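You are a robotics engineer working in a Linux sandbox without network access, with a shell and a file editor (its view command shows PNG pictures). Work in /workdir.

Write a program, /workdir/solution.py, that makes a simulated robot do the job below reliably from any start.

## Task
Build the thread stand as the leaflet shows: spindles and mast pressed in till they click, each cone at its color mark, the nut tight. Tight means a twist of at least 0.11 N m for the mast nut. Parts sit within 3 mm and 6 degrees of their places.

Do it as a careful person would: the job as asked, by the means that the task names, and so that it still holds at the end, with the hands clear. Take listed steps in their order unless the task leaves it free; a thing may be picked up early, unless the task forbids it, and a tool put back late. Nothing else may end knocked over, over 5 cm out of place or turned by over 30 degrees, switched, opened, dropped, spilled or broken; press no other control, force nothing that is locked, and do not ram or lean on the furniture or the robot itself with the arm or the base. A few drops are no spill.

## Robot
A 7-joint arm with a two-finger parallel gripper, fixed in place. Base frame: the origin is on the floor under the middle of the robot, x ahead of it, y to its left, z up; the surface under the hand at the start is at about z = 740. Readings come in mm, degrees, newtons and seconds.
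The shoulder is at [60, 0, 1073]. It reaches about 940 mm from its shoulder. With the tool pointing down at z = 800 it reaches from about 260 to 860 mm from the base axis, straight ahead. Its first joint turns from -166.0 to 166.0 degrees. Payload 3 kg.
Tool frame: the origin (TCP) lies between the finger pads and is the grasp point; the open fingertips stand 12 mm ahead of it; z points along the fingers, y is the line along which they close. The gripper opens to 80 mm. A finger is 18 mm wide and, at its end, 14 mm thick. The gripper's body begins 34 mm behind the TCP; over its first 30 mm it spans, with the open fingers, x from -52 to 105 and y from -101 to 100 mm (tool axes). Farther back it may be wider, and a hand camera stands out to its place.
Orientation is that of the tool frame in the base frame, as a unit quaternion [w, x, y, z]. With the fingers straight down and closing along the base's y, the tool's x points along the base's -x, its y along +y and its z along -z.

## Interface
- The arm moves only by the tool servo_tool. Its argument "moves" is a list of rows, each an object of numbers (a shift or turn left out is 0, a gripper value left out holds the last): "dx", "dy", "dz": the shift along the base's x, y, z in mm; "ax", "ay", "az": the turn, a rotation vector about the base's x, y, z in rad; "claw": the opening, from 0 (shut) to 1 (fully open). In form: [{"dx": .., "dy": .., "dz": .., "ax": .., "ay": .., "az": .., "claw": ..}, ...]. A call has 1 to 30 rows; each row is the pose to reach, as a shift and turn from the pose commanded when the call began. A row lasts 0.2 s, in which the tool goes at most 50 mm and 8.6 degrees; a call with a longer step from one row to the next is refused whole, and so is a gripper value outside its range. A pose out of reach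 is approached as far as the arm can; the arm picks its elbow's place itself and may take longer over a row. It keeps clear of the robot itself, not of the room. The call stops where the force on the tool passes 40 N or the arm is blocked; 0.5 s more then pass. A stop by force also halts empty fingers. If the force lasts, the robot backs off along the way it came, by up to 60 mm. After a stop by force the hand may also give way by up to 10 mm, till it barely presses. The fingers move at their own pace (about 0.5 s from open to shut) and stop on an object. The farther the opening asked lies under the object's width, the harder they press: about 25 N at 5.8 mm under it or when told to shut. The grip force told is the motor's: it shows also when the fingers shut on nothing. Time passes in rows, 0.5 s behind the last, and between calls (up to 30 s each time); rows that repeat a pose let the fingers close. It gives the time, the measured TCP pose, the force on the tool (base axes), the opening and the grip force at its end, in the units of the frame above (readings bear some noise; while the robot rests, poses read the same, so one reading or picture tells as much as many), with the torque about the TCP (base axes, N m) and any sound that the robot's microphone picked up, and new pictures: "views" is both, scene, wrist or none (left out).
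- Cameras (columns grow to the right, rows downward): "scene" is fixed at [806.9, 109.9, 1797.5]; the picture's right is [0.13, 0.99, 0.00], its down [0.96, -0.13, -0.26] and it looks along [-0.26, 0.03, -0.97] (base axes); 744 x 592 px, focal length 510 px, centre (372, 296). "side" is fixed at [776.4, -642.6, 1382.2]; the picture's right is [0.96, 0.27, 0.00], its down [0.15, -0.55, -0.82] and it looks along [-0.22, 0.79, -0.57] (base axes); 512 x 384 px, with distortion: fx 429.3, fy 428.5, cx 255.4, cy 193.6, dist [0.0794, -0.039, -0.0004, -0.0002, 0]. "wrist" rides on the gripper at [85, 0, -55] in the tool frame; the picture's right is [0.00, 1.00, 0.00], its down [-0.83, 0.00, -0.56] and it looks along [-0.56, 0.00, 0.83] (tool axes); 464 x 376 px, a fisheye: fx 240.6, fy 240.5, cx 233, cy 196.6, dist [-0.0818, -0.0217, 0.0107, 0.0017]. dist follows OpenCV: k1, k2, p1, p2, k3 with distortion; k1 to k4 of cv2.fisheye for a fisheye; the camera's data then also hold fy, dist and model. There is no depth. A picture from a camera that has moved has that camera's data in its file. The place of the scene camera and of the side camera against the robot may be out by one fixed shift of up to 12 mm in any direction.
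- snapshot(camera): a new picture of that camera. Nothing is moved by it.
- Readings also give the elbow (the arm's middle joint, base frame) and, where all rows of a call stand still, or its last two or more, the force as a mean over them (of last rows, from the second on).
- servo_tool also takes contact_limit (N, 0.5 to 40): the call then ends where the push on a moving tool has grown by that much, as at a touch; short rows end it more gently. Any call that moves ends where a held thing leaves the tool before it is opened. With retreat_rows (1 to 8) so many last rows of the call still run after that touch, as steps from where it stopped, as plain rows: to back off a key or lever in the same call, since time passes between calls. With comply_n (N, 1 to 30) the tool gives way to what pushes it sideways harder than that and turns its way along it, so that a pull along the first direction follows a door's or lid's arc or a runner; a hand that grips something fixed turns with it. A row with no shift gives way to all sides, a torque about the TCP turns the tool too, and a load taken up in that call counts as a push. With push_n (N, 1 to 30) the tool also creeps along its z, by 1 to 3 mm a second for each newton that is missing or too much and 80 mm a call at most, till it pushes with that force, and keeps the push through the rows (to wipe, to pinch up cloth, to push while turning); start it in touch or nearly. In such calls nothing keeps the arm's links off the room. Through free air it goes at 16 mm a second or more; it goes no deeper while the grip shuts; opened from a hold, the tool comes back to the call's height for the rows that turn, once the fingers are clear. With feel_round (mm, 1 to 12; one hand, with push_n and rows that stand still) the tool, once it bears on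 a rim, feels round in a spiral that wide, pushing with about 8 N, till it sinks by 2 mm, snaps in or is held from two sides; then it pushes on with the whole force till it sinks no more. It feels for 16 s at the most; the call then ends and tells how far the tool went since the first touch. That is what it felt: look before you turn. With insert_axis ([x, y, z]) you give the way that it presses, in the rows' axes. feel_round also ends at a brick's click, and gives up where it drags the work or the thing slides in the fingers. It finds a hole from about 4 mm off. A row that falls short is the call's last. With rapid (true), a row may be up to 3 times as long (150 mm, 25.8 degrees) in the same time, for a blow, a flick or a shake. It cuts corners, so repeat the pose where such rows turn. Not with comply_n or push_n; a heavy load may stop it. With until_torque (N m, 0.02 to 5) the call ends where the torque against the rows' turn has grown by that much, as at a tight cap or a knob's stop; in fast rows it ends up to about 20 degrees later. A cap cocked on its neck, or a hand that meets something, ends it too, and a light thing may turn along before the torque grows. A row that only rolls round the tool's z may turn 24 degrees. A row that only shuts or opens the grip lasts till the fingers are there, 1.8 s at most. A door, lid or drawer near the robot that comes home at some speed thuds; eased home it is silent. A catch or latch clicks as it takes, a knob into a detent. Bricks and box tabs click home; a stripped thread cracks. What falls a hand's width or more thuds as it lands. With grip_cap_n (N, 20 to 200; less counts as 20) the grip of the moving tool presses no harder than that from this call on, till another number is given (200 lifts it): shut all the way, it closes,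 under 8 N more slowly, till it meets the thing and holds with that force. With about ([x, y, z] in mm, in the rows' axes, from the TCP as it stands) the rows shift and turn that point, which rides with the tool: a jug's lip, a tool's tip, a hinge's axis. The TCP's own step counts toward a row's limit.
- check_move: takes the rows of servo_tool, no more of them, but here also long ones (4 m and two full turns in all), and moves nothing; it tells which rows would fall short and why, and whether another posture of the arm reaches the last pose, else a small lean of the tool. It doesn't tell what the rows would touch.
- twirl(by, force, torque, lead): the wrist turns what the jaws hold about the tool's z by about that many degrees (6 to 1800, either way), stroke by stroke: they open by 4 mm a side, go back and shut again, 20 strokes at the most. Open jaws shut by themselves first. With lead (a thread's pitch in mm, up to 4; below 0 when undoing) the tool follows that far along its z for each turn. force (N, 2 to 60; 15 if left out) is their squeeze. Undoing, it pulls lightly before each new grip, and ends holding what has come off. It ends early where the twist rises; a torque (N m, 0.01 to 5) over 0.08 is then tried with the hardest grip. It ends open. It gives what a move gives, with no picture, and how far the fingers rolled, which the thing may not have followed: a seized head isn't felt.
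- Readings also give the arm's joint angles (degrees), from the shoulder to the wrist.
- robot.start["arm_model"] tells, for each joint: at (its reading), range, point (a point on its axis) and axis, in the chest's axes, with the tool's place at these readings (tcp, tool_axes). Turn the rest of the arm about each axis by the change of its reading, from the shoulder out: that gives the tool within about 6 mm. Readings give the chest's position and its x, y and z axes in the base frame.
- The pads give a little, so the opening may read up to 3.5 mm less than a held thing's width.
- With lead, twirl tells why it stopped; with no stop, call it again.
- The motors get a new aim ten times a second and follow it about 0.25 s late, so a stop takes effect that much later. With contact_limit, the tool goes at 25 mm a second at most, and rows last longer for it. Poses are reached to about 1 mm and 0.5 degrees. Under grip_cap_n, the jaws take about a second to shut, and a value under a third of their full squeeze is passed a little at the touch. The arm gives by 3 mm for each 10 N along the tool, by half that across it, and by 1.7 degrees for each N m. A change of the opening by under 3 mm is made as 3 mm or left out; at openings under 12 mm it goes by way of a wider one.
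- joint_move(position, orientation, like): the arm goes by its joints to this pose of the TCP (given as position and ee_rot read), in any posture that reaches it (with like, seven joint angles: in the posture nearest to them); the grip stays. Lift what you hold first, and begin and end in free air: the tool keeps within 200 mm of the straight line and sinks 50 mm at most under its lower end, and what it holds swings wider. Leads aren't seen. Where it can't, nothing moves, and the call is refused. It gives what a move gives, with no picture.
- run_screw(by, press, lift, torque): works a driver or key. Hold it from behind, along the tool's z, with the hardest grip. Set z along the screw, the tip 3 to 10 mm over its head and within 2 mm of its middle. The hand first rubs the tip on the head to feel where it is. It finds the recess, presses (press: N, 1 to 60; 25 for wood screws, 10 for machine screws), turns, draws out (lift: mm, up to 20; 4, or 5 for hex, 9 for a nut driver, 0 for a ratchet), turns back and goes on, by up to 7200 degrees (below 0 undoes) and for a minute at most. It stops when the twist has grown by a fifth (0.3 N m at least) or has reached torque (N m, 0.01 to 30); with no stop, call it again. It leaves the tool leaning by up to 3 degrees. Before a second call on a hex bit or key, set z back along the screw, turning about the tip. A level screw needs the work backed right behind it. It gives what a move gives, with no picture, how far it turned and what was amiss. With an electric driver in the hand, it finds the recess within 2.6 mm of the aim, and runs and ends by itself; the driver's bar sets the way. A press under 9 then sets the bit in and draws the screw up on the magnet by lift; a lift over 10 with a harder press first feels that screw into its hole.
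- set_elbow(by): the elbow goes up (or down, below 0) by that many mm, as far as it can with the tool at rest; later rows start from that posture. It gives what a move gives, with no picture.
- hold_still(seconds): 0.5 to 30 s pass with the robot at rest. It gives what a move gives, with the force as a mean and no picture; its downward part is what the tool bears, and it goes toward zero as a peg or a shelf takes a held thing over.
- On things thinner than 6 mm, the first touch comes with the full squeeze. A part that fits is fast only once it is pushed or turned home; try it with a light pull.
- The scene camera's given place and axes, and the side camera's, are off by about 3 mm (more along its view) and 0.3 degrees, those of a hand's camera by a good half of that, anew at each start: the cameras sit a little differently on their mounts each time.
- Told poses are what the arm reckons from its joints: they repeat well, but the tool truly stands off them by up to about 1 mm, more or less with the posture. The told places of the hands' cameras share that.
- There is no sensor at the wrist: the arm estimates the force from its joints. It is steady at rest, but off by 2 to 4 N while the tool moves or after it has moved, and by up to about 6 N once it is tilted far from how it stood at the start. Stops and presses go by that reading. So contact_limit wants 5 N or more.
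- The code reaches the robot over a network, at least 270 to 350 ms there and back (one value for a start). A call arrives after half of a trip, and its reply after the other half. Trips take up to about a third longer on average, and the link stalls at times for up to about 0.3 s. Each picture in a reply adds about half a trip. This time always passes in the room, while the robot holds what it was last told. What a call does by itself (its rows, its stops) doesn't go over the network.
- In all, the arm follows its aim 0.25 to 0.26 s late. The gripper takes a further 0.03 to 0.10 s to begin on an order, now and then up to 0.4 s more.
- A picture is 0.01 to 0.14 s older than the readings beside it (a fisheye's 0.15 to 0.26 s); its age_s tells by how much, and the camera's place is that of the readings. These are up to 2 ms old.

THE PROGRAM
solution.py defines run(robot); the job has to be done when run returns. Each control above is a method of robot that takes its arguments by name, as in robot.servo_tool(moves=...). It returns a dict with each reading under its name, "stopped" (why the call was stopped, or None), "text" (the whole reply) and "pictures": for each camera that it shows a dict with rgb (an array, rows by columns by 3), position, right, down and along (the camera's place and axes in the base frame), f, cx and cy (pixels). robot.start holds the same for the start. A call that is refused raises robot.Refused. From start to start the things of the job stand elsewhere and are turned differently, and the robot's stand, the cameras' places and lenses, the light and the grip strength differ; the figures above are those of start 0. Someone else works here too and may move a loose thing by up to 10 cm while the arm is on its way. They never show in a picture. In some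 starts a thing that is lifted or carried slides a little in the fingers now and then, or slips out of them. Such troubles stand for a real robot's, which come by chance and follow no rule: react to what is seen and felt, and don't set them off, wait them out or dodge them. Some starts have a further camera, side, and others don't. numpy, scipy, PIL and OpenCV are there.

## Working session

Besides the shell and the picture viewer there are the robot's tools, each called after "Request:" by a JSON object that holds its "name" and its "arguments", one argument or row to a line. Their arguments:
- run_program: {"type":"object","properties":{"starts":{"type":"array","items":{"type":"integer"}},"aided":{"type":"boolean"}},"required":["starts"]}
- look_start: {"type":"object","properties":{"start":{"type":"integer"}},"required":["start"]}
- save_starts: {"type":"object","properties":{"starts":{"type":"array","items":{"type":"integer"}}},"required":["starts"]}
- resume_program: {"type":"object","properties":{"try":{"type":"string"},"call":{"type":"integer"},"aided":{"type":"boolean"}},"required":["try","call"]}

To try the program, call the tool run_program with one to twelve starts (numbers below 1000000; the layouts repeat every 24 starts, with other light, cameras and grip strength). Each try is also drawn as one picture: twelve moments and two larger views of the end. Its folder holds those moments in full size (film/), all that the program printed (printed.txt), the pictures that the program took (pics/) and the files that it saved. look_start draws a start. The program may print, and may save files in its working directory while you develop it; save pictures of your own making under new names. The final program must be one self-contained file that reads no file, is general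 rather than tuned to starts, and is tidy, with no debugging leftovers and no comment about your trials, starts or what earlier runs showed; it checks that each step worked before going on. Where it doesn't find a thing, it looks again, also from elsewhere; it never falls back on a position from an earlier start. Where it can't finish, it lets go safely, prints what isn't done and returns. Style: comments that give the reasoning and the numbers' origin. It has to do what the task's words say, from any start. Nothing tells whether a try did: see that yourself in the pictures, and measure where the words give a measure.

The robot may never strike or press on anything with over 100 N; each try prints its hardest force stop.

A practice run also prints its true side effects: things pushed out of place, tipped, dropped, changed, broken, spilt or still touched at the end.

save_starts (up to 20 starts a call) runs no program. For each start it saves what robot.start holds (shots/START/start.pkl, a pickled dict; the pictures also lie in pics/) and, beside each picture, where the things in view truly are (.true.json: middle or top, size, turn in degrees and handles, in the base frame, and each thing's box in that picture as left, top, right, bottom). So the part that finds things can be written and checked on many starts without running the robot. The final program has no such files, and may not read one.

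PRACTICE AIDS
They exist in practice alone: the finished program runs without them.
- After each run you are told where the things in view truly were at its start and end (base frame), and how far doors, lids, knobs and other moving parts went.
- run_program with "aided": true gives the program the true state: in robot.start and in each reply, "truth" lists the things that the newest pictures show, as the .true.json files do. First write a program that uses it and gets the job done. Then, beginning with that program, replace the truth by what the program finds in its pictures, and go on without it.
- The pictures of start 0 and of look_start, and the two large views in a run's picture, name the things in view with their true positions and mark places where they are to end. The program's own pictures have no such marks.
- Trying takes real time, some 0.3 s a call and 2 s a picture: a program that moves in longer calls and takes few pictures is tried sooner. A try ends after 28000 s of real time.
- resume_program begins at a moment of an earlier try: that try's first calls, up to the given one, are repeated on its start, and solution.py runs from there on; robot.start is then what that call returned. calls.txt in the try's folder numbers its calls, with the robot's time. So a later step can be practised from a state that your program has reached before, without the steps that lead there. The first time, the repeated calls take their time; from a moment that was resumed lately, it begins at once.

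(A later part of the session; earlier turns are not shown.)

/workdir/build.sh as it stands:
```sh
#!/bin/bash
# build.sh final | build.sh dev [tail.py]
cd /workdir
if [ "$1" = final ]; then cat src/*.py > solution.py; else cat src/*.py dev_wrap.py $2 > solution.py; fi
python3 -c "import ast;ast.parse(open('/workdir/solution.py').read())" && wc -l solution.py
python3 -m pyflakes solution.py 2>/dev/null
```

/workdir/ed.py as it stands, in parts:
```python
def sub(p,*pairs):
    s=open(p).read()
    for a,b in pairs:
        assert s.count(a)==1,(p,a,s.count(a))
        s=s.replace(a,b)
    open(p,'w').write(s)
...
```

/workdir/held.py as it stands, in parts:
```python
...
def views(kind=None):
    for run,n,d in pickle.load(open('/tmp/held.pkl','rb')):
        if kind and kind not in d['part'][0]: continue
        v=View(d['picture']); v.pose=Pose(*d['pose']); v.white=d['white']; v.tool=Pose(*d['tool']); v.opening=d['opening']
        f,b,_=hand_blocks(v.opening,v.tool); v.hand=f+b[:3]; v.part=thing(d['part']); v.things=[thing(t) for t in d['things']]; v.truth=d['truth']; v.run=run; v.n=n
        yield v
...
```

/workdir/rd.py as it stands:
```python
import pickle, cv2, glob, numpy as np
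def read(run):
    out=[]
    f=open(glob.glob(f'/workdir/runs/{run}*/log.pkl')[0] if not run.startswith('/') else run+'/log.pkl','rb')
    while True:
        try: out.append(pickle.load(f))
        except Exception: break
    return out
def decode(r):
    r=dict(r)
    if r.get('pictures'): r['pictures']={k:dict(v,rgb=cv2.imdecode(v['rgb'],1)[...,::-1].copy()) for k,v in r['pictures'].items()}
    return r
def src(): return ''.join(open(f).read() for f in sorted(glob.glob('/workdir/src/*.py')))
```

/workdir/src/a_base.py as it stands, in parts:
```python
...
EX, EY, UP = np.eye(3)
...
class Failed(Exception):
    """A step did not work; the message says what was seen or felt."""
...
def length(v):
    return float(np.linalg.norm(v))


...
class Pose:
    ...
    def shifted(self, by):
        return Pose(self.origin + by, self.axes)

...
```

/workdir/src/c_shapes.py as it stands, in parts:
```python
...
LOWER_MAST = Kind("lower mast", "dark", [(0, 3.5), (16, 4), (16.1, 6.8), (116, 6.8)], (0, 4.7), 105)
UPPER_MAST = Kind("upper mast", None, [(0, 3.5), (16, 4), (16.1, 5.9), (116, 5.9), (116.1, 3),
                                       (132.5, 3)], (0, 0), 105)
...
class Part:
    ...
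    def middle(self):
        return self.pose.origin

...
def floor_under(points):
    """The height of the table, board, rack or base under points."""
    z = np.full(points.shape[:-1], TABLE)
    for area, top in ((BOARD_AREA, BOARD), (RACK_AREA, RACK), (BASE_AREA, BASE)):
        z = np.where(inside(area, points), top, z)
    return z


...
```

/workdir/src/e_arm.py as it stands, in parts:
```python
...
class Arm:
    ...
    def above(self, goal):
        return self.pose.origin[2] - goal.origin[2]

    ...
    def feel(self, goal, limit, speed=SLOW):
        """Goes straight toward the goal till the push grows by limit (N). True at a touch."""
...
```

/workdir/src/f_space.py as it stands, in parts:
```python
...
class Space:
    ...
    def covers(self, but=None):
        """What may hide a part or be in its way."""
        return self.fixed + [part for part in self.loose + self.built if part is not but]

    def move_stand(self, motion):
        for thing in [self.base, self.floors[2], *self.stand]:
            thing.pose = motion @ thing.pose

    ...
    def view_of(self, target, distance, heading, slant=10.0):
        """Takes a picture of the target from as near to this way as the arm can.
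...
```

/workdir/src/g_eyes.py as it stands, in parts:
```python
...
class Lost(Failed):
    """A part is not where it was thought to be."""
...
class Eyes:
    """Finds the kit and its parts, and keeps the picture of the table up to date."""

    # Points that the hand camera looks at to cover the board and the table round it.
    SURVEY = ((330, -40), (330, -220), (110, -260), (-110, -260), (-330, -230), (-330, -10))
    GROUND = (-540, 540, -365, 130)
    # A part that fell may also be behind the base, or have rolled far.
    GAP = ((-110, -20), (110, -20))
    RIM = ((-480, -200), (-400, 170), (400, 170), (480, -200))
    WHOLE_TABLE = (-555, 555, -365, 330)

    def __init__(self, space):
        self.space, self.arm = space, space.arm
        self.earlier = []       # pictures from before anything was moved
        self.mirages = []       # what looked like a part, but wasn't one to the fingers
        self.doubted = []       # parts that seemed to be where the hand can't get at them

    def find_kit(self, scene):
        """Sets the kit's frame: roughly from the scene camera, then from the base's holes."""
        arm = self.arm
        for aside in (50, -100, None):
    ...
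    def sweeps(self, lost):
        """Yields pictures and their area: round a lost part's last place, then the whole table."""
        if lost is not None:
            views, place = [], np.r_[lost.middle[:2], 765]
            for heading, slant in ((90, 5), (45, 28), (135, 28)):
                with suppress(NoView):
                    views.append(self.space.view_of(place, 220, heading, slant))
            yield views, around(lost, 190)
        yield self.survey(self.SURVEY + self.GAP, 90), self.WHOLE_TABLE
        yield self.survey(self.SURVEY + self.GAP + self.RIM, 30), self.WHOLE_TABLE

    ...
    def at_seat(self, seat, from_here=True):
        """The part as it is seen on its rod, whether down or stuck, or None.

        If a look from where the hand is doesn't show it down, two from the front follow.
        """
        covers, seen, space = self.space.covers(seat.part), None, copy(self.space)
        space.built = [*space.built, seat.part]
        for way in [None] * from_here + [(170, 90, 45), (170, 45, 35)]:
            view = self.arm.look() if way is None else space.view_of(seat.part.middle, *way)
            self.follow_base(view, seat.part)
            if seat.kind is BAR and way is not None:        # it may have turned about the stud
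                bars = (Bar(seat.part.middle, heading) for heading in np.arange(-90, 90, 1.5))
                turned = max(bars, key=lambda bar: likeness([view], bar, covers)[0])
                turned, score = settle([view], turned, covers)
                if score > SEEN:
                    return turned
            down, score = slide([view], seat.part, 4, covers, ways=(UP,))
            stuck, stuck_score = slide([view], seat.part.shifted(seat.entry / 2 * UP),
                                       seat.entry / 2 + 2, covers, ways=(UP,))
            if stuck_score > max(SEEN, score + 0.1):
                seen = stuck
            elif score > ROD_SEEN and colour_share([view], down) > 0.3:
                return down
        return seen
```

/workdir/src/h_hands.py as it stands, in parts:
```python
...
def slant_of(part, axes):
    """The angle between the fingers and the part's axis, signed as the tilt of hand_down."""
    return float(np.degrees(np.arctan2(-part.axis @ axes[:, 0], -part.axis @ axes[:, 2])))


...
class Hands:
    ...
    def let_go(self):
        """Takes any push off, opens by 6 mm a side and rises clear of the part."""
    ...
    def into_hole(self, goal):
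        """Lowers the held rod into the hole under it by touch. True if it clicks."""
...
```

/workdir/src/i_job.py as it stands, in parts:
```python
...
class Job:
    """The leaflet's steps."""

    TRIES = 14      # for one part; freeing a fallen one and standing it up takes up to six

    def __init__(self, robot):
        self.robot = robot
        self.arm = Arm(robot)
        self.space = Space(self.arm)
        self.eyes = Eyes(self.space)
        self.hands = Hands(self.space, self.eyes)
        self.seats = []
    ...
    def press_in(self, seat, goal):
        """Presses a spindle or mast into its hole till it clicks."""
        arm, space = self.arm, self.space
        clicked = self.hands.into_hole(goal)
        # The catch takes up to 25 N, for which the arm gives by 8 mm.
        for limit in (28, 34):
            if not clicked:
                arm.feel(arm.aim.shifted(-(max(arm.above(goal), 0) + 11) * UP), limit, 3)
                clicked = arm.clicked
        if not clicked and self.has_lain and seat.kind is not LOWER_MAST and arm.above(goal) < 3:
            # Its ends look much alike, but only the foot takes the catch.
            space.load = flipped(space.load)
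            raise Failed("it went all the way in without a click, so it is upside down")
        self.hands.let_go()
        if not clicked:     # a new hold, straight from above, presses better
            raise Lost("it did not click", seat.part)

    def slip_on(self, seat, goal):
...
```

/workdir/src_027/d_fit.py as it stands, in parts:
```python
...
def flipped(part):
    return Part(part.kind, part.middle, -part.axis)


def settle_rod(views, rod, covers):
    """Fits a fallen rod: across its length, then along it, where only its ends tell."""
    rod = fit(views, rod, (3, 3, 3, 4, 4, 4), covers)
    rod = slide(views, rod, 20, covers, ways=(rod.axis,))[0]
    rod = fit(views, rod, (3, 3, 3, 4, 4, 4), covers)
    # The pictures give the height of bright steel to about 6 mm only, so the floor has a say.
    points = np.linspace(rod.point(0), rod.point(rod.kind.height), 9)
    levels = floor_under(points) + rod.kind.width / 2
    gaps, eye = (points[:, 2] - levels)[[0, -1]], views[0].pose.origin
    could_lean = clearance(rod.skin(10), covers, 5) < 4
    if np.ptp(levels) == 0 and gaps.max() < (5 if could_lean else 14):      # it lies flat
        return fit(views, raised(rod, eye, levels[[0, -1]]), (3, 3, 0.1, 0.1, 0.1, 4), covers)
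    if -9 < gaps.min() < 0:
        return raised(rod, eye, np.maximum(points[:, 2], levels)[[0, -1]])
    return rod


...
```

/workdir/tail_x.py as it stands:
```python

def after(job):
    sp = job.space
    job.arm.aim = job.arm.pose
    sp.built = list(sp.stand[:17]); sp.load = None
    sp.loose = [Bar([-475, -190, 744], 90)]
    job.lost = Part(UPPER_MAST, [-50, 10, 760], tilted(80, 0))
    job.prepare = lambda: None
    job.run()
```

```bash
cd /workdir; cp -r src src_036; cat ed.py; cat > /tmp/p.py <<'E'
from ed import *
sub('d_fit','''    levels = floor_under(points) + rod.kind.width / 2
''','''    levels = np.maximum(floor_under(points), floor_under(rod.middle)) + rod.kind.width / 2
''')
sub('f_space','''    def move_stand(self, motion):
''','''    def including(self, part):
        """The same space, but with a seat taken in which the part may or may not be."""
        space = copy(self)
        space.built = [*self.built, part]
        return space

    def move_stand(self, motion):
''')
sub('g_eyes','''    WHOLE_TABLE = (-555, 555, -365, 330)
''','''    WHOLE_TABLE = (-555, 555, -365, 330)
    # Ways to look at a seat from the front: distance, heading and slant.
    FRONT = ((170, 90, 45), (170, 45, 35))
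''')
sub('g_eyes','''            views, place = [], np.r_[lost.middle[:2], 765]
            for heading, slant in ((90, 5), (45, 28), (135, 28)):
                with suppress(NoView):
                    views.append(self.space.view_of(place, 220, heading, slant))
''','''            space, views, place = self.space, [], np.r_[lost.middle[:2], 765]
            ways = [(place, 220, *way) for way in ((90, 5), (45, 28), (135, 28))]
            if lost.kind is UPPER_MAST:     # in the lower mast it would stand as high as the hand
                mast = next(part for part in space.stand if part.kind is UPPER_MAST)
                space = space.including(mast)
                ways += [(mast.middle, *way) for way in self.FRONT]
            for way in ways:
                with suppress(NoView):
                    views.append(space.view_of(*way))
''')
sub('g_eyes','''        covers, seen, space = self.space.covers(seat.part), None, copy(self.space)
        space.built = [*space.built, seat.part]
        for way in [None] * from_here + [(170, 90, 45), (170, 45, 35)]:
''','''        covers, seen, space = self.space.covers(seat.part), None, self.space.including(seat.part)
        for way in (None,) * from_here + self.FRONT:
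''')
sub('i_job','''        clicked = self.hands.into_hole(goal)
        # The catch takes up to 25 N, for which the arm gives by 8 mm.
        for limit in (28, 34):
            if not clicked:
                arm.feel(arm.aim.shifted(-(max(arm.above(goal), 0) + 11) * UP), limit, 3)
                clicked = arm.clicked
        if not clicked and self.has_lain and seat.kind is not LOWER_MAST and arm.above(goal) < 3:
            # Its ends look much alike, but only the foot takes the catch.
            space.load = flipped(space.load)
            raise Failed("it went all the way in without a click, so it is upside down")
        self.hands.let_go()
        if not clicked:     # a new hold, straight from above, presses better
            raise Lost("it did not click", seat.part)
''','''        from_side = abs(slant_of(space.load, np.eye(3))) > 60
        clicked = self.hands.into_hole(goal)
        # The catch takes up to 25 N, for which the arm gives by 8 mm. Held from the side, a rod
        # slides through the fingertips at 20 N, so then it is only stood on the catch.
        for limit in (7,) if from_side else (28, 34):
            if not clicked:
                arm.feel(arm.aim.shifted(-(max(arm.above(goal), 0) + 11) * UP), limit, 3)
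                clicked = arm.clicked
        if not clicked and from_side and arm.above(goal) < -8:
            raise Failed("it has passed beside its hole")
        if (not (clicked or from_side) and arm.above(goal) < 3
                and self.has_lain and seat.kind is not LOWER_MAST):
            # Its ends look much alike, but only the foot takes the catch.
            space.load = flipped(space.load)
            raise Failed("it went all the way in without a click, so it is upside down")
        self.hands.let_go()
        if not clicked:
            raise Lost("it has not clicked yet and needs a new hold from above", seat.part)
''')
sub('i_job','''    TRIES = 14      # for one part; freeing a fallen one and standing it up takes up to six''','''    TRIES = 20      # for one part; freeing a fallen one and standing it up takes up to six''')
E
python3 - < /tmp/p.py; grep -n "def nearest_views" -A12 src/*.py; sed -n '/def move/,/def circle/p' src/e_arm.py; grep -n "servo_tool" runs/036_start157/calls.txt | sed -n '1p;$p'; wc -l runs/036_start157/calls.txt
```

```text
def sub(p,*pairs):
    s=open(p).read()
    for a,b in pairs:
        assert s.count(a)==1,(p,a,s.count(a))
        s=s.replace(a,b)
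    open(p,'w').write(s)
def cut(p,a,b,new):
    s=open(p).read(); i=s.index(a); j=s.index(b,i) if b else len(s)
    open(p,'w').write(s[:i]+new+s[j:])
src/d_fit.py:111:def nearest_views(views, point, most=3):
src/d_fit.py-112-    """The views that show the point from nearest, clear of the fingers."""
src/d_fit.py-113-    def shown(view):
src/d_fit.py-114-        ray = point + (view.pose.origin - point) * np.linspace(0.02, 0.98, 60)[:, None]
src/d_fit.py-115-        return view.shows(view.project(point)) and clearance(ray, view.hand or (), 3) > 2
src/d_fit.py-116-    return sorted(filter(shown, views), key=lambda view: length(view.pose.origin - point))[:most]
src/d_fit.py-117-
src/d_fit.py-118-
src/d_fit.py-119-def upright_poses(kind, place):
src/d_fit.py-120-    """How a part may stand with its middle over a place: plumb, or with one side on a step."""
src/d_fit.py-121-    half, foot = kind.height / 2, kind.radii[0]
src/d_fit.py-122-    ring = np.array([compass(a) for a in range(0, 360, 15)])
src/d_fit.py-123-    floors = floor_under(place + ring * (foot + 15))
    def move(self, path, opening=None):
        """A move through free air, which has to arrive."""
        stopped = self.follow(path + path[-1:], opening)
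        if stopped and "left the tool" in stopped:
            raise Slipped("it slipped out of the fingers")
        if stopped:
            raise Failed("the arm was stopped: " + stopped)
        # Poses are reached to about 1 mm and 0.5 degrees. More than that is left over from
        # a push, which has moved the commanded pose.
        if self.misses(path[-1]) > 1.3:
            self.aim = self.pose
            self.follow(line(self.aim, path[-1], self.CAREFUL) + path[-1:])
            if self.misses(path[-1]) > 4:
                self.aim = self.pose
                raise Failed("the arm fell short of its pose")

    def misses(self, goal):
        return max(length(self.pose.origin - goal.origin),
                   1.5 * length(turn_between(self.pose.axes, goal.axes)))

    def above(self, goal):
        return self.pose.origin[2] - goal.origin[2]

    def go(self, goal, speed=CAREFUL, opening=None):
        self.move(line(self.aim, goal, speed), opening)

    def circle(self, pivot, angle, speed=CAREFUL):
2:2 3.7 s servo_tool
909:909 1781.4 s servo_tool
909 runs/036_start157/calls.txtTraceback (most recent call last):
  File "<stdin>", line 2, in <module>
  File "/workdir/ed.py", line 2, in sub
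    s=open(p).read()
      ~~~~^^^
FileNotFoundError: [Errno 2] No such file or directory: 'd_fit'
```

```bash
cd /workdir; cat >> ed.py <<'E'
def s1(f,a,b): sub(f'/workdir/src/{f}.py',(a,b))
E
sed -i "s/^sub(/s1(/" /tmp/p.py; cat >> /tmp/p.py <<'E'
s1('e_arm','''            raise Failed("the arm was stopped: " + stopped)
''','''            raise Failed("the arm was stopped: " + stopped)
        if length(self.reply["force"]) > 14:        # in free air it reads up to 6 N on each axis
            self.aim = self.pose
            raise Failed("the hand has met something")
''')
E
python3 - < /tmp/p.py; grep -n "^def length" -A3 src/a_base.py
cat > /tmp/q.py <<'E'
from rd import *
import glob
# largest force at the end of plain servo calls
out=[]
for d in sorted(glob.glob('runs/025_*')+glob.glob('runs/023_*')+glob.glob('runs/03[346]_*')):
    L=read('/workdir/'+d); n=0
    for name,k,r in L:
        if name in('state','tag','start'): continue
        n+=1
        if name=='servo_tool' and set(k)<= {'moves','views'} and 'force' in r:
            m=k['moves'][-1]; mv=np.linalg.norm([m.get(a,0) for a in('dx','dy','dz')])+50*np.linalg.norm([m.get(a,0) for a in('ax','ay','az')])
            out.append((round(float(np.linalg.norm(r['force'])),1),d[5:],n,round(mv),len(k['moves']),r['force']))
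out.sort(reverse=True)
print(len(out)); [print(o) for o in [o for o in out if o[3]>0][:25]]
E
python3 - < /tmp/q.py
```

```text
53:def length(v):
54-    return float(np.linalg.norm(v))
55-
56-
5371
(39.8, '036_start157', 322, 15, 2, [23.7, -6.4, 31.3])
(38.2, '036_start157', 330, 12, 2, [22.9, -3.6, 30.3])
(29.5, '036_start157', 338, 11, 2, [20.2, -3.3, 21.2])
(26.6, '036_start157', 321, 123, 10, [17.0, -2.8, 20.3])
(21.0, '036_start157', 329, 123, 10, [14.6, -1.9, 15.0])
(20.5, '033_start152', 147, 62, 8, [0.7, -2.2, 20.4])
(18.8, '036_start157', 337, 123, 10, [12.8, -0.8, 13.8])
(17.3, '036_start157', 314, 6, 2, [12.6, 0.5, 11.9])
(11.9, '036_start157', 313, 123, 10, [10.0, 0.4, 6.4])
(9.7, '036_start157', 315, 40, 4, [8.7, -0.8, 4.2])
(8.8, '025_start151', 489, 2, 2, [-2.8, -8.1, 2.0])
(8.3, '025_start138', 164, 9, 2, [-5.4, -2.1, 5.9])
(8.2, '025_start138', 160, 3, 2, [-2.9, 0.3, 7.7])
(8.1, '025_start149', 440, 25, 4, [-0.6, 1.4, 8.0])
(7.8, '025_start146', 351, 220, 26, [2.8, -6.9, 2.2])
(7.7, '036_start157', 331, 40, 4, [7.0, -1.2, -3.0])
(7.6, '036_start157', 339, 40, 4, [7.2, -1.6, -1.7])
(7.3, '025_start138', 87, 12, 2, [-6.4, -3.2, 1.6])
(6.5, '036_start157', 323, 40, 4, [6.1, -0.9, -2.2])
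(6.4, '025_start150', 158, 12, 2, [0.2, -3.4, 5.4])
(6.3, '025_start146', 369, 118, 7, [0.8, -5.7, 2.6])
(6.3, '025_start138', 135, 2, 2, [-0.9, -0.1, 6.2])
(5.6, '025_start146', 354, 45, 5, [1.4, -4.8, 2.5])
(5.4, '023_start140', 419, 11, 2, [4.3, 2.9, -1.5])
(5.2, '023_start141', 205, 45, 5, [-1.0, 0.1, -5.1])
```

```bash
cd /workdir; cat > /tmp/q.py <<'E'
from rd import *
L=read('033_start152'); n=0
for name,k,r in L:
    if name in('state','tag','start'): continue
    n+=1
    if (138<=n<=152 or n<75) and name not in('check_move','snapshot'):
        m=k.get('moves',[{}])[-1]
        print(n,name,{a:round(v,2) for a,v in m.items() if abs(v)>0.02},{a:v for a,v in k.items() if a!='moves'},r['position'][2],r['force'],r['opening'],r['stopped'])
E
python3 - < /tmp/q.py | cut -c1-200
```

```text
2 servo_tool {'dx': -57.74, 'dy': 296.74, 'dz': 233.79, 'az': 0.78} {} 1023.3 [-1.0, -0.1, 0.1] 23.8 None
4 servo_tool {'dz': -15.0} {} 1008.7 [-0.8, -1.2, -0.3] 23.8 None
5 servo_tool {'dz': -13.5} {'contact_limit': 6} 1000.8 [-0.5, -1.5, -1.2] 23.8 stopped in row 5: the force on the tool changed by as much as was asked; the commanded pose now lies on the row's line, a
6 servo_tool {} {} 1000.8 [-0.7, -1.4, -1.5] 36.8 None
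7 servo_tool {'az': 0.64} {} 1000.6 [0.2, -0.5, -0.4] 36.8 None
8 twirl {} {'by': 720, 'force': 15, 'torque': 0.15, 'lead': 1.0} 998.9 [0.0, 0.2, 0.1] 37.9 None
9 servo_tool {'dx': -0.56, 'dy': 0.48, 'dz': -0.1} {} 998.8 [0.5, 0.2, 0.6] 37.9 None
10 servo_tool {} {} 998.8 [0.5, 0.2, 0.6] 37.9 None
11 servo_tool {'az': 2.86} {} 998.7 [0.8, -2.3, -0.1] 37.9 None
12 twirl {} {'by': 720, 'force': 15, 'torque': 0.15, 'lead': 1.0} 997.7 [0.7, -1.3, 0.4] 38.4 None
13 servo_tool {'dx': -0.16, 'dy': 0.98, 'dz': -0.9} {} 996.3 [0.7, -1.1, 0.6] 38.4 None
14 servo_tool {} {} 996.4 [0.9, -0.8, 0.8] 38.4 None
15 servo_tool {'az': 3.12} {} 996.8 [1.1, -0.8, -0.3] 38.4 None
16 twirl {} {'by': 720, 'force': 15, 'torque': 0.15, 'lead': 1.0} 994.4 [-0.4, -0.4, -1.0] 38.4 None
17 servo_tool {'dx': 0.64, 'dy': 0.28, 'dz': 0.6} {} 995.2 [1.7, -0.6, -1.3] 38.4 None
18 servo_tool {} {} 995.3 [1.6, -0.8, -1.1] 38.4 None
19 servo_tool {'az': 3.14} {} 994.9 [1.5, -0.9, -1.0] 38.4 None
20 twirl {} {'by': 720, 'force': 15, 'torque': 0.15, 'lead': 1.0} 995.3 [-0.3, -1.2, -1.4] 37.8 the twist at the wrist rose to the torque asked for
21 servo_tool {} {} 995.3 [-0.4, -1.2, -1.3] 37.8 None
22 servo_tool {'dx': -0.17, 'dy': -0.23, 'dz': 45.0} {} 1040.1 [0.7, -2.0, -1.2] 37.8 None
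26 servo_tool {'dx': -24.11, 'dy': -24.97, 'dz': -0.09, 'az': -1.72} {} 1039.9 [0.7, -1.4, -0.1] 37.8 None
32 servo_tool {'dx': 24.28, 'dy': 25.2, 'dz': -14.91, 'az': 1.72} {} 1024.9 [0.3, -2.2, -0.8] 37.8 None
33 servo_tool {'dz': -30.0} {'contact_limit': 6} 995.5 [2.0, -1.0, -0.3] 37.8 None
34 servo_tool {} {} 995.6 [1.8, -1.2, 0.0] 23.7 None
35 servo_tool {'az': 1.22} {} 995.8 [-0.9, -3.3, -0.1] 23.7 None
36 servo_tool {} {} 995.8 [-0.5, -0.7, -1.0] 36.6 None
37 servo_tool {'dx': 0.16, 'dy': -0.24, 'dz': 45.0} {} 1039.9 [-0.1, -1.6, 0.0] 36.6 None
39 servo_tool {'dx': -52.53, 'dy': 52.99, 'dz': -33.3, 'az': -1.37} {} 1006.9 [0.7, -1.3, -0.9] 45.6 None
40 servo_tool {'dz': -30.0} {'contact_limit': 6} 977.4 [1.5, -1.5, -0.6] 45.6 None
41 servo_tool {} {} 977.3 [1.6, -1.2, -0.5] 23.7 None
42 servo_tool {'dx': -19.75, 'dy': -71.28, 'az': 1.03} {} 976.6 [1.8, -1.0, -1.6] 23.7 None
43 servo_tool {'dx': 2.26, 'dy': -7.39, 'az': 0.1} {} 976.7 [0.3, -1.4, -0.1] 23.7 None
44 servo_tool {} {} 976.7 [0.3, -1.3, -0.1] 34.6 None
45 servo_tool {'dz': 45.0} {} 1022.0 [-0.6, -1.1, 0.0] 34.6 None
46 servo_tool {'dx': 69.86, 'dy': 25.92, 'dz': 3.3, 'az': -0.98} {} 1025.5 [1.6, 0.0, -1.4] 37.6 None
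47 servo_tool {'dz': -30.0} {'contact_limit': 6} 995.6 [0.4, -0.2, -0.9] 37.6 None
48 twirl {} {'by': 720, 'force': 15, 'torque': 0.15, 'lead': 1.0} 995.4 [1.4, -1.3, -0.5] 38.4 the twist at the wrist rose to the torque asked for
49 servo_tool {} {} 995.4 [1.3, -1.5, -0.6] 35.4 None
50 servo_tool {'dx': -0.07, 'dy': 0.03, 'dz': 45.0} {} 1040.7 [1.5, 0.5, -0.3] 35.4 None
54 servo_tool {'dx': -24.2, 'dy': -24.32, 'dz': -0.19, 'az': -0.42} {} 1040.8 [1.9, -1.0, 1.1] 35.4 None
56 servo_tool {'dx': 24.28, 'dy': 24.3, 'dz': -14.81, 'az': 0.42} {} 1025.1 [0.7, -1.3, 0.6] 35.4 None
57 servo_tool {'dz': -30.0} {'contact_limit': 6} 995.6 [2.1, -1.8, -0.1] 35.4 None
58 servo_tool {} {} 995.8 [2.3, -1.7, -0.1] 24.2 None
59 servo_tool {'az': 1.22} {} 995.8 [1.9, -0.8, -1.5] 24.2 None
60 servo_tool {} {} 995.7 [1.6, -0.9, -2.0] 36.2 None
61 servo_tool {'dx': -0.05, 'dy': -0.06, 'dz': 45.0} {} 1040.6 [0.0, -2.1, -1.4] 36.2 None
64 servo_tool {'dx': -24.23, 'dy': -24.24, 'dz': -0.19, 'az': -1.64} {} 1040.0 [1.9, -0.3, 0.4] 36.2 None
67 servo_tool {'dx': 96.06, 'dy': 48.59, 'dz': -33.21, 'az': -0.46} {} 1007.4 [0.3, 1.3, -1.6] 46.2 None
68 servo_tool {'dz': -30.0} {'contact_limit': 6} 976.4 [-0.1, 0.3, 1.4] 46.2 None
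69 servo_tool {} {} 976.9 [0.1, 0.3, 1.1] 24.2 None
70 servo_tool {'dx': -14.61, 'dy': -72.98, 'az': -1.04} {} 977.9 [2.0, 1.3, -1.4] 24.2 None
71 servo_tool {'dx': -3.54, 'dy': -3.79, 'az': -0.07} {} 976.5 [0.7, 0.3, -0.9] 24.2 None
72 servo_tool {} {} 976.6 [0.6, 0.2, -1.1] 35.2 None
73 servo_tool {'dz': 45.0} {} 1022.5 [0.9, -1.0, -1.4] 35.2 None
74 servo_tool {'dx': -53.63, 'dy': 52.48, 'dz': 3.4, 'az': 1.99} {} 1025.5 [1.3, 0.2, -0.8] 38.2 None
138 servo_tool {'dx': -25.03, 'dy': -24.81, 'dz': -0.79, 'az': -0.54} {} 1040.1 [2.0, -0.9, -1.1] 37.8 None
143 servo_tool {'dx': 15.33, 'dy': -37.69, 'dz': -72.32} {} 967.6 [1.6, 1.1, 0.0] 37.8 None
147 servo_tool {'dx': 2.65, 'dy': 3.62, 'dz': -53.28, 'ax': 0.12, 'ay': -0.12} {} 925.8 [0.7, -2.2, 20.4] 60.8 None
148 servo_tool {'dx': -2.4, 'dy': -0.67, 'dz': -11.19, 'ax': -0.02, 'ay': 0.03} {} 925.8 [0.0, -2.6, 3.2] 60.8 stopped in row 2: the force on the tool passed its limit at 42 N (the readings are from a
```

```bash
cd /workdir; python3 mkres.py 036_start157 108; echo "" > tail_x.py; ./build.sh dev "tail_res.py tail_x.py"; sed -n '652,656p' runs/036_start157/calls.txt; grep -o "'lost': [^,]*" tail_res.py
```

```text
2896 solution.py
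652 1257.5 s servo_tool
653 1261.4 s servo_tool
654 1261.9 s snapshot
655 1262.7 s check_move
656 1267.7 s servo_tool
'lost': None
```

Request:
{"name": "resume_program", "arguments": {
  "try": "036_start157",
  "call": 654
}}

```text
start 157: the program ran to its end; ended at 1968 s after 315 calls; force stops 1, the hardest at 43 N; side effects: none; picture: runs/037_start157/film.png
truly, at the start (base frame, mm): foam pad middle [503.0, 590.0, 750.0], turned -2.0 degrees; cone holder middle [414.0, 143.0, 754.0], turned 142.0 degrees; yellow thread cone middle [829.0, -110.0, 802.0], turned -19.0 degrees; foam pad middle [458.0, 443.0, 753.0], turned -45.0 degrees; cone holder middle [292.0, 331.0, 768.0], turned 170.0 degrees; green thread cone middle [836.0, 107.0, 802.0], turned -45.0 degrees; foam pad middle [426.0, 239.0, 753.0], turned 49.0 degrees; cone holder middle [630.0, -6.0, 768.0], turned 96.0 degrees; red thread cone middle [762.0, 33.0, 802.0], turned -45.0 degrees; foam pad middle [363.0, 380.0, 753.0], turned 60.0 degrees; cone holder middle [613.0, 69.0, 768.0], turned -45.0 degrees; blue thread cone middle [950.0, 28.0, 802.0], turned 170.0 degrees; thread guide bar middle [709.0, 313.0, 765.0], turned -45.0 degrees; spindle middle [429.0, 578.0, 794.0], turned -45.0 degrees; spindle middle [458.0, 549.0, 794.0], turned -45.0 degrees; spindle middle [486.0, 521.0, 794.0], turned -45.0 degrees
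truly, at the end (base frame, mm): foam pad middle [698.0, 143.0, 775.0], turned -43.0 degrees; cone holder middle [698.0, 144.0, 799.0], turned -25.0 degrees; yellow thread cone middle [539.0, 303.0, 833.0], turned 26.0 degrees; foam pad middle [645.0, 196.0, 775.0], turned -90.0 degrees; cone holder middle [539.0, 303.0, 799.0], turned 125.0 degrees; green thread cone middle [592.0, 250.0, 833.0], turned -14.0 degrees; foam pad middle [539.0, 302.0, 775.0], turned 90.0 degrees; cone holder middle [592.0, 250.0, 799.0], turned 111.0 degrees; red thread cone middle [645.0, 198.0, 833.0], turned -4.0 degrees; foam pad middle [593.0, 249.0, 775.0], turned 76.0 degrees; cone holder middle [645.0, 196.0, 799.0], turned -25.0 degrees; blue thread cone middle [699.0, 144.0, 833.0], turned -99.0 degrees; thread guide bar middle [651.0, 256.0, 975.0], turned 135.0 degrees; black mast tube middle [651.0, 255.0, 813.0], turned -60.0 degrees; steel mast rod middle [651.0, 255.0, 922.0], turned -60.0 degrees; mast nut middle [651.0, 255.0, 987.0], turned 40.0 degrees
upper mast: it slipped out of the fingers
upper mast: the hand can't get at it
upper mast: it has not clicked yet and needs a new hold from above
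upper mast: it went all the way in without a click, so it is upside down
upper mast: it has not clicked yet and needs a new hold from above
The thread stand is built.
calls 423 time 1968 real 1071
```

```bash
cd /workdir; cut -c1-200 runs/037_start157/log.txt | grep -v "brought upper mast None" | head -110
```

```text
[110 t1266]     servo_tool {} z 956.1 F [ 0.9 -1.3 -0.5] op 0.0 ['stopped in row 10: the held thing left the tool']
[110 t1266] bring FAILED Slipped it slipped out of the fingers
[110 t1266] fit FAILED Slipped it slipped out of the fingers
[128 t1298] noted upper mast [' [-44.4  -0.7 754.9] T90.0/144 ']
[135 t1332] look_at upper mast [-44.7  -1.  754.9] T90.0/144 L 0.33 was [ 0.3  0.3 -0. ] 
[135 t1332] SEARCH upper mast [-44.8  -1.  754.9] T90.0/144
[135 t1332] take FAILED Blocked the hand can't get at it upper mast [-44.8  -1.  754.9] T90.0/144
[135 t1332] make_room FAILED Lost the hand can't get at it upper mast [-44.8  -1.  754.9] T90.0/144
[151 t1372] noted upper mast [' [-43.6  -1.2 763.3] T97.3/-35 ']
[157 t1400] look_at upper mast [-44.9  -1.3 754.9] T90.0/-36 L 0.32 was [1.3 0.1 8.4] 
[157 t1400] SEARCH upper mast [-44.3  -0.9 754.9] T90.0/-37
[164 t1422] look_at upper mast [-42.8   1.1 754.9] T90.0/-39 L 0.52 was [-1.5 -2.  -0.1] 
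[169 t1436] look_again upper mast [-42.4   1.2 754.9] T90.0/-39 L 0.65 was [-0.3 -0.1 -0. ] 
[173 t1443]     servo_tool {'contact_limit': 7} z 766.1 F [-0.9 -1.3  1.8] op 29.0 []
[174 t1445]     servo_tool {'contact_limit': 5} z 766.0 F [-0.8 -1.5  3. ] op 29.0 ['stopped in row 5: touch']
[178 t1452] check_load upper mast L 0.58 -> 0.58 shift [-0.  0. -0.] foot [ 0.  0. -0.] turn [ 0. -0.  0.] 
[178 t1452] TOOK upper mast head -38 lean 9 slant 85 op 10.4 36.6 load [-24.3  -0.   10.3]
[181 t1461]     servo_tool {'contact_limit': 5} z 767.2 F [-0.4 -0.2  2.7] op 10.4 ['stopped in row 8: touch']
[183 t1464] SET DOWN upper mast [-289.5 -119.8  754.9] T90.0/0 head 0 lean 5
[183 t1464] not built upper mast 

[191 t1478] look_at upper mast [-289.8 -119.1  754.9] T90.0/-0 L 0.53 was [ 0.3 -0.7  0. ] 
[195 t1484] look_again upper mast [-289.8 -119.1  754.9] T90.0/-0 L 0.56 was [0. 0. 0.] 
[199 t1490]     servo_tool {'contact_limit': 7} z 763.3 F [-0.2 -1.   0.3] op 29.4 []
[200 t1492]     servo_tool {'contact_limit': 5} z 762.2 F [-0.1 -1.6  0.5] op 29.4 ['stopped in row 6: touch']
[204 t1499] check_load upper mast L 0.51 -> 0.51 shift [ 0. -0.  0.] foot [-0. -0.  0.] turn [-0. -0. -0.] 
[204 t1499] TOOK upper mast head 180 lean 5 slant -95 op 10.8 36.9 load [-1.2 -0.   8.3]
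[207 t1505] check_load upper mast L 0.57 -> 0.57 shift [-0. -0.  0.] foot [-0.  0.  0.] turn [-0. -0. -0.] 
[208 t1507] brought upper mast ('head 150 lean 95', 'goal z', np.float64(960.5), 'short', 0, 'off', array([-0.1, -0.3]))
[209 t1510]     servo_tool {'contact_limit': 7} z 961.7 F [ 0.3 -0.7  0.5] op 10.8 ['stopped in row 8: touch']
[210 t1512]     servo_tool {'contact_limit': 7} z 961.7 F [-0.1 -0.6  0.9] op 10.8 ['stopped in row 3: touch']
[212 t1515] fit FAILED Lost it has not clicked yet and needs a new hold from above
[228 t1539] noted upper mast [' [ -0.6 -81.5 922. ] T0.1/-173 ']
[231 t1545] look_at upper mast [  0.1 -81.2 922. ] T0.8/-150 L 0.74 was [-0.7 -0.2  0.1] 
[231 t1545] SEARCH upper mast [  0.1 -81.2 922. ] T0.8/-150
[236 t1549] look_at upper mast [  0.2 -81.  921.9] T1.0/-152 L 0.74 was [-0.1 -0.2  0.1] 
[240 t1552] look_again upper mast [ -0.3 -81.1 922. ] T0.5/-150 L 0.7 was [ 0.5  0.1 -0. ] 
[244 t1559]     servo_tool {'contact_limit': 7} z 960.1 F [-0.1 -1.5  1.7] op 29.8 []
[246 t1563] TOOK upper mast head 90 lean 0 slant 0 op 12.0 36.8 load [-0.2  0.  -0.3]
[249 t1565] check_load upper mast L 0.57 -> 0.57 shift [-0. -0.  0.] foot [-0.  0.  0.] turn [-0. -0. -0.] 
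[250 t1568] brought upper mast ('head 90 lean 0', 'goal z', np.float64(959.7), 'short', 0, 'off', array([-0.6, -0.4]))
[251 t1570]     servo_tool {'contact_limit': 7} z 960.5 F [-2.3 -2.3  6.6] op 12.0 []
[252 t1572]     servo_tool {'contact_limit': 28} z 960.3 F [-3.6 -3.  25.1] op 12.0 []
[253 t1574]     servo_tool {'contact_limit': 34} z 959.8 F [-0.8 -1.4  3.9] op 12.0 ['stopped in row 5: the force on the tool passed its limit at 43 N (the readings are from after the stop)']
[253 t1574] fit FAILED Failed it went all the way in without a click, so it is upside down
[258 t1586]     servo_tool {'contact_limit': 5} z 811.5 F [0.6 0.2 0.2] op 12.0 []
[259 t1588]     servo_tool {} z 810.7 F [0.9 0.7 0.9] op 23.0 ['heard: thud']
[260 t1590] SET DOWN upper mast [-149.7 -240.1  754.9] T90.0/-15 head 165 lean 55
[260 t1590] not built upper mast 

[269 t1605] look_at upper mast [-159.3 -239.1  754.9] T90.0/-15 L 0.32 was [ 9.6 -1.   0. ] 
[273 t1612] look_again upper mast [-159.4 -239.1  754.9] T90.0/-15 L 0.48 was [ 0.1 -0.1 -0. ] 
[277 t1617]     servo_tool {'contact_limit': 7} z 767.7 F [-0.8 -2.3  2.3] op 30.0 []
[280 t1623] check_load upper mast L 0.61 -> 0.69 shift [-0.5 -0.1 -0.5] foot [-0.3 -2.2 -0.2] turn [0.3 0.2 1.1] 
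[280 t1623] TOOK upper mast head 166 lean 17 slant -75 op 10.7 36.9 load [ 3.4 -0.1 11.9]
[283 t1630] check_load upper mast L 0.65 -> 0.65 shift [ 0. -0. -0.] foot [ 0. -0.  0.] turn [ 0. -0. -0.] 
[284 t1632] brought upper mast ('head 158 lean 75', 'goal z', np.float64(959.9), 'short', 0, 'off', array([-0.2,  0.4]))
[285 t1635]     servo_tool {'contact_limit': 7} z 961.3 F [0.4 0.2 1.1] op 10.7 ['stopped in row 8: touch']
[286 t1636]     servo_tool {'contact_limit': 7} z 961.3 F [ 1.  -0.3  0.4] op 10.7 ['stopped in row 3: touch']
[288 t1640] fit FAILED Lost it has not clicked yet and needs a new hold from above
[304 t1664] noted upper mast [' [ -0.2 -81.1 922.6] T0.2/-151 ']
[307 t1669] look_at upper mast [  0.  -81.1 922.6] T0.7/-132 L 0.73 was [-0.2  0.   0.1] 
[307 t1669] SEARCH upper mast [  0.  -81.1 922.6] T0.7/-132
[312 t1673] look_at upper mast [  0.1 -80.9 922.5] T0.9/-129 L 0.72 was [-0.1 -0.2  0. ] 
[316 t1676] look_again upper mast [  0.2 -81.2 923. ] T0.8/-128 L 0.74 was [-0.1  0.2 -0.5] 
[320 t1683]     servo_tool {'contact_limit': 7} z 961.4 F [-0.4 -0.6  0.5] op 29.8 []
[322 t1687] TOOK upper mast head 90 lean 0 slant 0 op 12.0 37.1 load [ 0.1  0.  -0. ]
[325 t1689] check_load upper mast L 0.52 -> 0.52 shift [-0.  0. -0.] foot [-0.  0. -0.] turn [-0. -0.  0.] 
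[326 t1691] brought upper mast ('head 90 lean 0', 'goal z', np.float64(960.0), 'short', 0, 'off', array([-0.1, -0.6]))
[327 t1694]     servo_tool {'contact_limit': 7} z 961.8 F [ 0.5 -0.6  1. ] op 12.0 ['stopped in row 8: touch']
[328 t1696]     servo_tool {'contact_limit': 28} z 960.4 F [-5.2 -3.1 24. ] op 12.0 ['heard: snap']
[331 t1701] BUILT upper mast 

[336 t1708] look_at guide bar [-473.7 -190.3  744.7] T0.1/90 yaw 89.9 L 0.87 was [-1.3  0.3 -0.7] 
[340 t1712] look_again guide bar [-473.8 -190.4  744.4] T0.1/-89 yaw 89.8 L 0.86 was [0.1 0.1 0.3] 
[344 t1717]     servo_tool {'contact_limit': 7} z 754.1 F [ 0.2 -0.8  1.6] op 40.0 []
[346 t1721] TOOK guide bar head 90 lean 0 slant 0 op 21.1 36.7 load [0.6 0.  8.9]
[350 t1729] check_load guide bar L 0.79 -> 0.79 shift [0. 0. 0.] foot [0. 0. 0.] turn [-0. -0.  0.] 
[351 t1732] brought guide bar ('head -180 lean 0', 'goal z', np.float64(983.9), 'short', 0, 'off', array([-0.2,  0.1]))
[352 t1734]     servo_tool {'contact_limit': 6} z 984.4 F [-1.4 -0.2  1.9] op 21.1 []
[355 t1738] at_seat guide bar 0.5 L 0.81 
[355 t1738] BUILT guide bar 

[379 t1770] noted nut [' [ 263.5 -249.4  757.1] T0.0/150 ']
[382 t1777] look_at nut [ 263.  -249.8  757. ] T0.0/-2 L 0.95 was [0.5 0.4 0.1] 
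[382 t1777] SEARCH nut [ 263.  -249.8  757. ] T0.0/-2
[387 t1781] look_at nut [ 263.  -249.7  757. ] T0.0/95 L 0.95 was [-0.  -0.1  0.1] 
[391 t1785] look_again nut [ 263.2 -249.7  756.8] T0.0/135 L 0.88 was [-0.2 -0.   0.2] 
[395 t1791]     servo_tool {'contact_limit': 7} z 764.7 F [0.  0.3 0.6] op 43.1 []
[397 t1794] TOOK nut head 90 lean 0 slant 0 op 24.0 37.2 load [0.2 0.  0. ]
[400 t1800] check_load nut L 0.78 -> 0.78 shift [ 0. -0.  0.] foot [ 0. -0.  0.] turn [ 0. -0.  0.] 
[401 t1803] brought nut ('head 180 lean 0', 'goal z', np.float64(995.0), 'short', 0, 'off', array([-0.4, -0.4]))
[402 t1805]     servo_tool {'contact_limit': 6} z 1001.2 F [-0.2 -0.6  0.5] op 23.9 ['stopped in row 5: touch']
[403 t1845]     twirl {'by': 720, 'force': 15, 'torque': 0.15, 'lead': 1.0} z 999.3 F [-0.1 -1.8  0.3] op 38.2 ['fingers rolled: 720.0']
[407 t1894]     twirl {'by': 720, 'force': 15, 'torque': 0.15, 'lead': 1.0} z 997.6 F [-0.8 -0.6  0.7] op 37.8 ['fingers rolled: 720.0']
[411 t1951]     twirl {'by': 720, 'force': 15, 'torque': 0.15, 'lead': 1.0} z 995.1 F [ 1.2 -0.9  0.8] op 37.9 ['fingers rolled: 673.0', 'stopped: the twist at the wrist rose to the torque asked for']
[414 t1954] at_seat nut -0.5 L 0.87 
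[414 t1954] BUILT nut 

[418 t1960] at_seat guide bar 0.6 L 0.73 
[419 t1960] at_seat red cone 0.5 L 0.92 
[420 t1960] at_seat yellow cone 0.5 L 0.91 
[421 t1960] at_seat green cone 0.5 L 0.92 
[422 t1960] at_seat blue cone 0.0 L 0.87 
```

```bash
cd /workdir; python3 - <<'E'
from rd import *
L=read('037_start157'); S=[k for n,k,r in L if n=='state'][-1]
o,a=map(np.array,S['kit']); print(o+a@np.array([0,-81,813.]))
E
```

```text
[651.48844211 255.93088942 813.        ]
```

View /workdir/runs/037_start157/film.png

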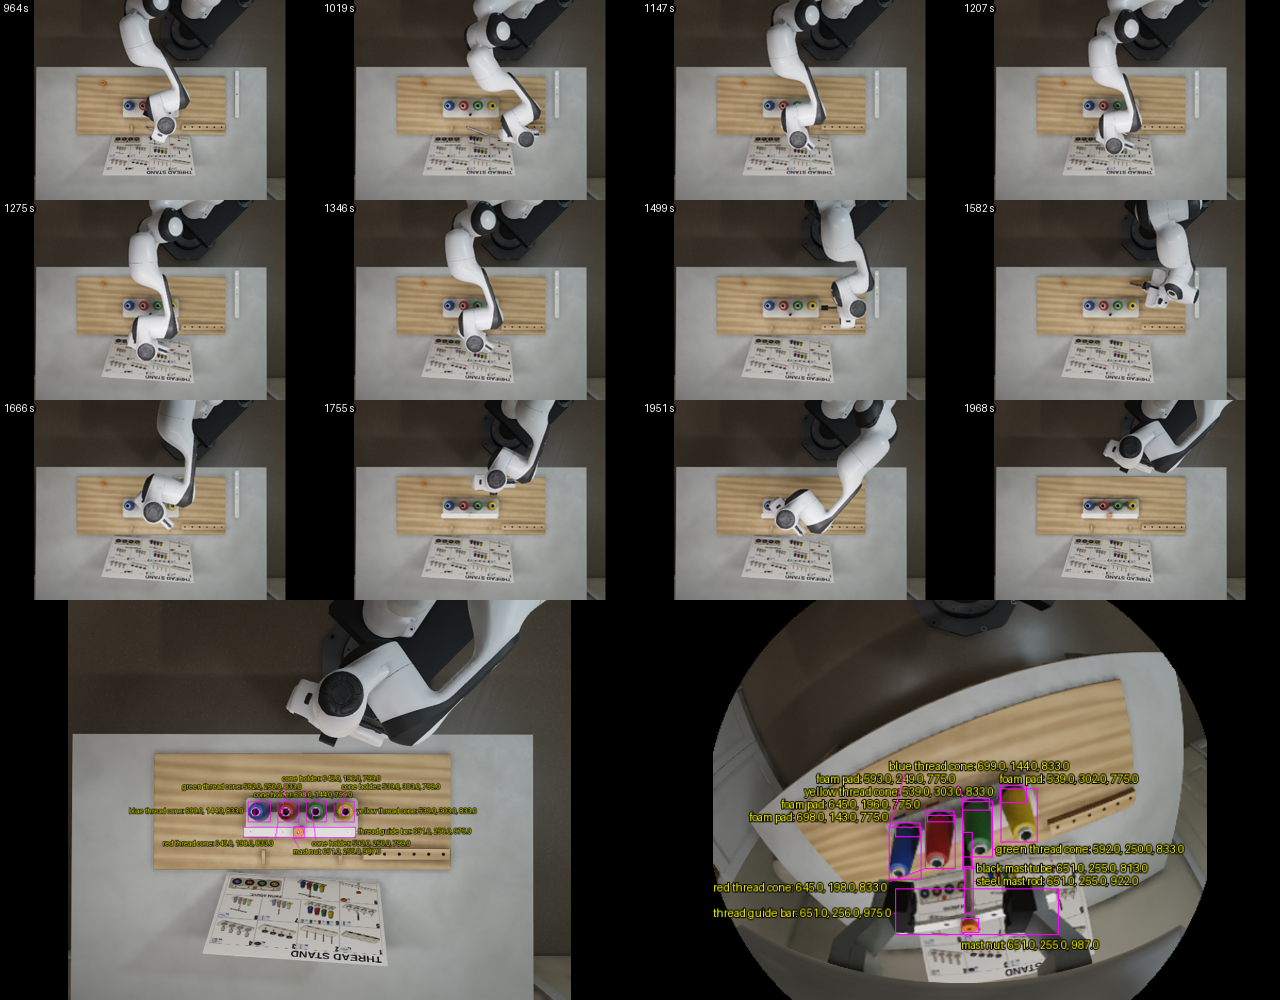

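```bash
cd /workdir; cat off.py; sed -n '/^def fixtures/,/^def hand_blocks/p' src/c_shapes.py; sed -n '/^def hand_blocks/,$p' src/c_shapes.py; grep -n "_AREA =\|^TABLE\|HOLE_DEPTH =\|MAST_HOLE =" src/*.py
```

```text
"""An offline job on the fake robot: job(run, built count)."""
from rd import *
exec(src())
from fake import Fake
import time
np.set_printoptions(precision=1,suppress=True,linewidth=200)
def job(run,n):
    L=read(run); k=[k for m,k,r in L if m=='tag'][10]
    f=Fake(0); f.start=decode(L[0][2]); f.p=np.array(f.start['position'],float); f.R=Rotation.from_quat(np.roll(f.start['ee_rot'],-1))
    j=Job(f); j.arm.set_frame(Pose(*k['kit'])); j.seats=seats_for(('yellow','green','red','blue'))
    j.space.stand=[s.part for s in j.seats]; j.space.built=j.space.stand[:n]; return j
def hl(p): h,l=heading_and_lean(p.axes); return f'h{h:.0f} l{length(l):.0f}'
def fixtures():
    """What isn't handled: (the floors, the leaflet, what is fixed to the board).

    The table is taken to go on, as the robot's stand is as high.
    """
    floors = [Block((-3000, 3000, -3000, 3000, 0, TABLE)), Block((*BOARD_AREA, 700, BOARD)),
              Block((*BASE_AREA, 700, BASE))]
    # The leaflet leans back by 32 degrees from the board's rear edge.
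    leaflet = Block((-213, 213, 0, 60, -10, 302), Pose([0, 34, BOARD], turn(-32 * EX)))
    rests = [Block((x - 5, x + 5, -20, 20, BOARD, 765)) for x in (-100, 100)]
    return floors, leaflet, [Block((*RACK_AREA, 700, RACK)), *rests]


def floor_under(points):
    """The height of the table, board, rack or base under points."""
    z = np.full(points.shape[:-1], TABLE)
    for area, top in ((BOARD_AREA, BOARD), (RACK_AREA, RACK), (BASE_AREA, BASE)):
        z = np.where(inside(area, points), top, z)
    return z


def clearance(points, things, most=60.0):
    """The least distance from points to things, counted up to most."""
    middle = (points.min(axis=0) + points.max(axis=0)) / 2
    reach = np.linalg.norm(points - middle, axis=1).max()
    for thing in things:
        if thing.distance(middle) - reach < most:
            most = min(most, thing.distance(points).min())
    return float(most)
def hand_blocks(opening, frame=IDENTITY):
    """The gripper in the tool's frame: (fingers, body, hand camera).

    The sizes are the stated ones, told apart into boxes from pictures of the hand.
    """
    fingers = []
    for side in (-1, 1):
        for inner, outer, z in ((0, 14, (-5, 12)), (2, 20, (-20, -5)), (4, 26, (-34, -20))):
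            y = sorted(side * (opening / 2 + v) for v in (inner, outer))
            fingers.append(Block((-9.5, 9.5, *y, *z), frame))
    body = [Block(limits, frame) for limits in (
        (-20.5, 20.5, -101, 101, -66, -41), (-30, 30, -103, 103, -120, -66),
        (-20.5, 20.5, -92, 92, -41, -34), (-52, -30, -16, 16, -87, -42))]
    return fingers, body, [Block((30, 110, -16, 16, -95, -47), frame)]


def fixtures():
    """What isn't handled: (the floors, the leaflet, what is fixed to the board).

    The table is taken to go on, as the robot's stand is as high.
    """
    floors = [Block((-3000, 3000, -3000, 3000, 0, TABLE)), Block((*BOARD_AREA, 700, BOARD)),
              Block((*BASE_AREA, 700, BASE))]
    # The leaflet leans back by 32 degrees from the board's rear edge.
    leaflet = Block((-213, 213, 0, 60, -10, 302), Pose([0, 34, BOARD], turn(-32 * EX)))
    rests = [Block((x - 5, x + 5, -20, 20, BOARD, 765)) for x in (-100, 100)]
    return floors, leaflet, [Block((*RACK_AREA, 700, RACK)), *rests]


def floor_under(points):
    """The height of the table, board, rack or base under points."""
    z = np.full(points.shape[:-1], TABLE)
    for area, top in ((BOARD_AREA, BOARD), (RACK_AREA, RACK), (BASE_AREA, BASE)):
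        z = np.where(inside(area, points), top, z)
    return z


def clearance(points, things, most=60.0):
    """The least distance from points to things, counted up to most."""
    middle = (points.min(axis=0) + points.max(axis=0)) / 2
    reach = np.linalg.norm(points - middle, axis=1).max()
    for thing in things:
        if thing.distance(middle) - reach < most:
            most = min(most, thing.distance(points).min())
    return float(most)
src/a_base.py:26:TABLE, BOARD, BASE = 740.0, 749.0, 771.0           # heights of the three top faces
src/a_base.py:27:TABLE_AREA = (-555, 555, -340, 330)                # x from, x to, y from, y to
src/a_base.py:28:BOARD_AREA = (-410, 410, -285, 35)
src/a_base.py:29:BASE_AREA = (-152, 152, -163, -63)
src/a_base.py:30:LEAFLET_AREA = (-225, 225, 28, 330)
src/a_base.py:33:MAST_HOLE = np.array([0.0, -81.0, BASE])
src/a_base.py:35:HOLE_DEPTH = 16.0
```

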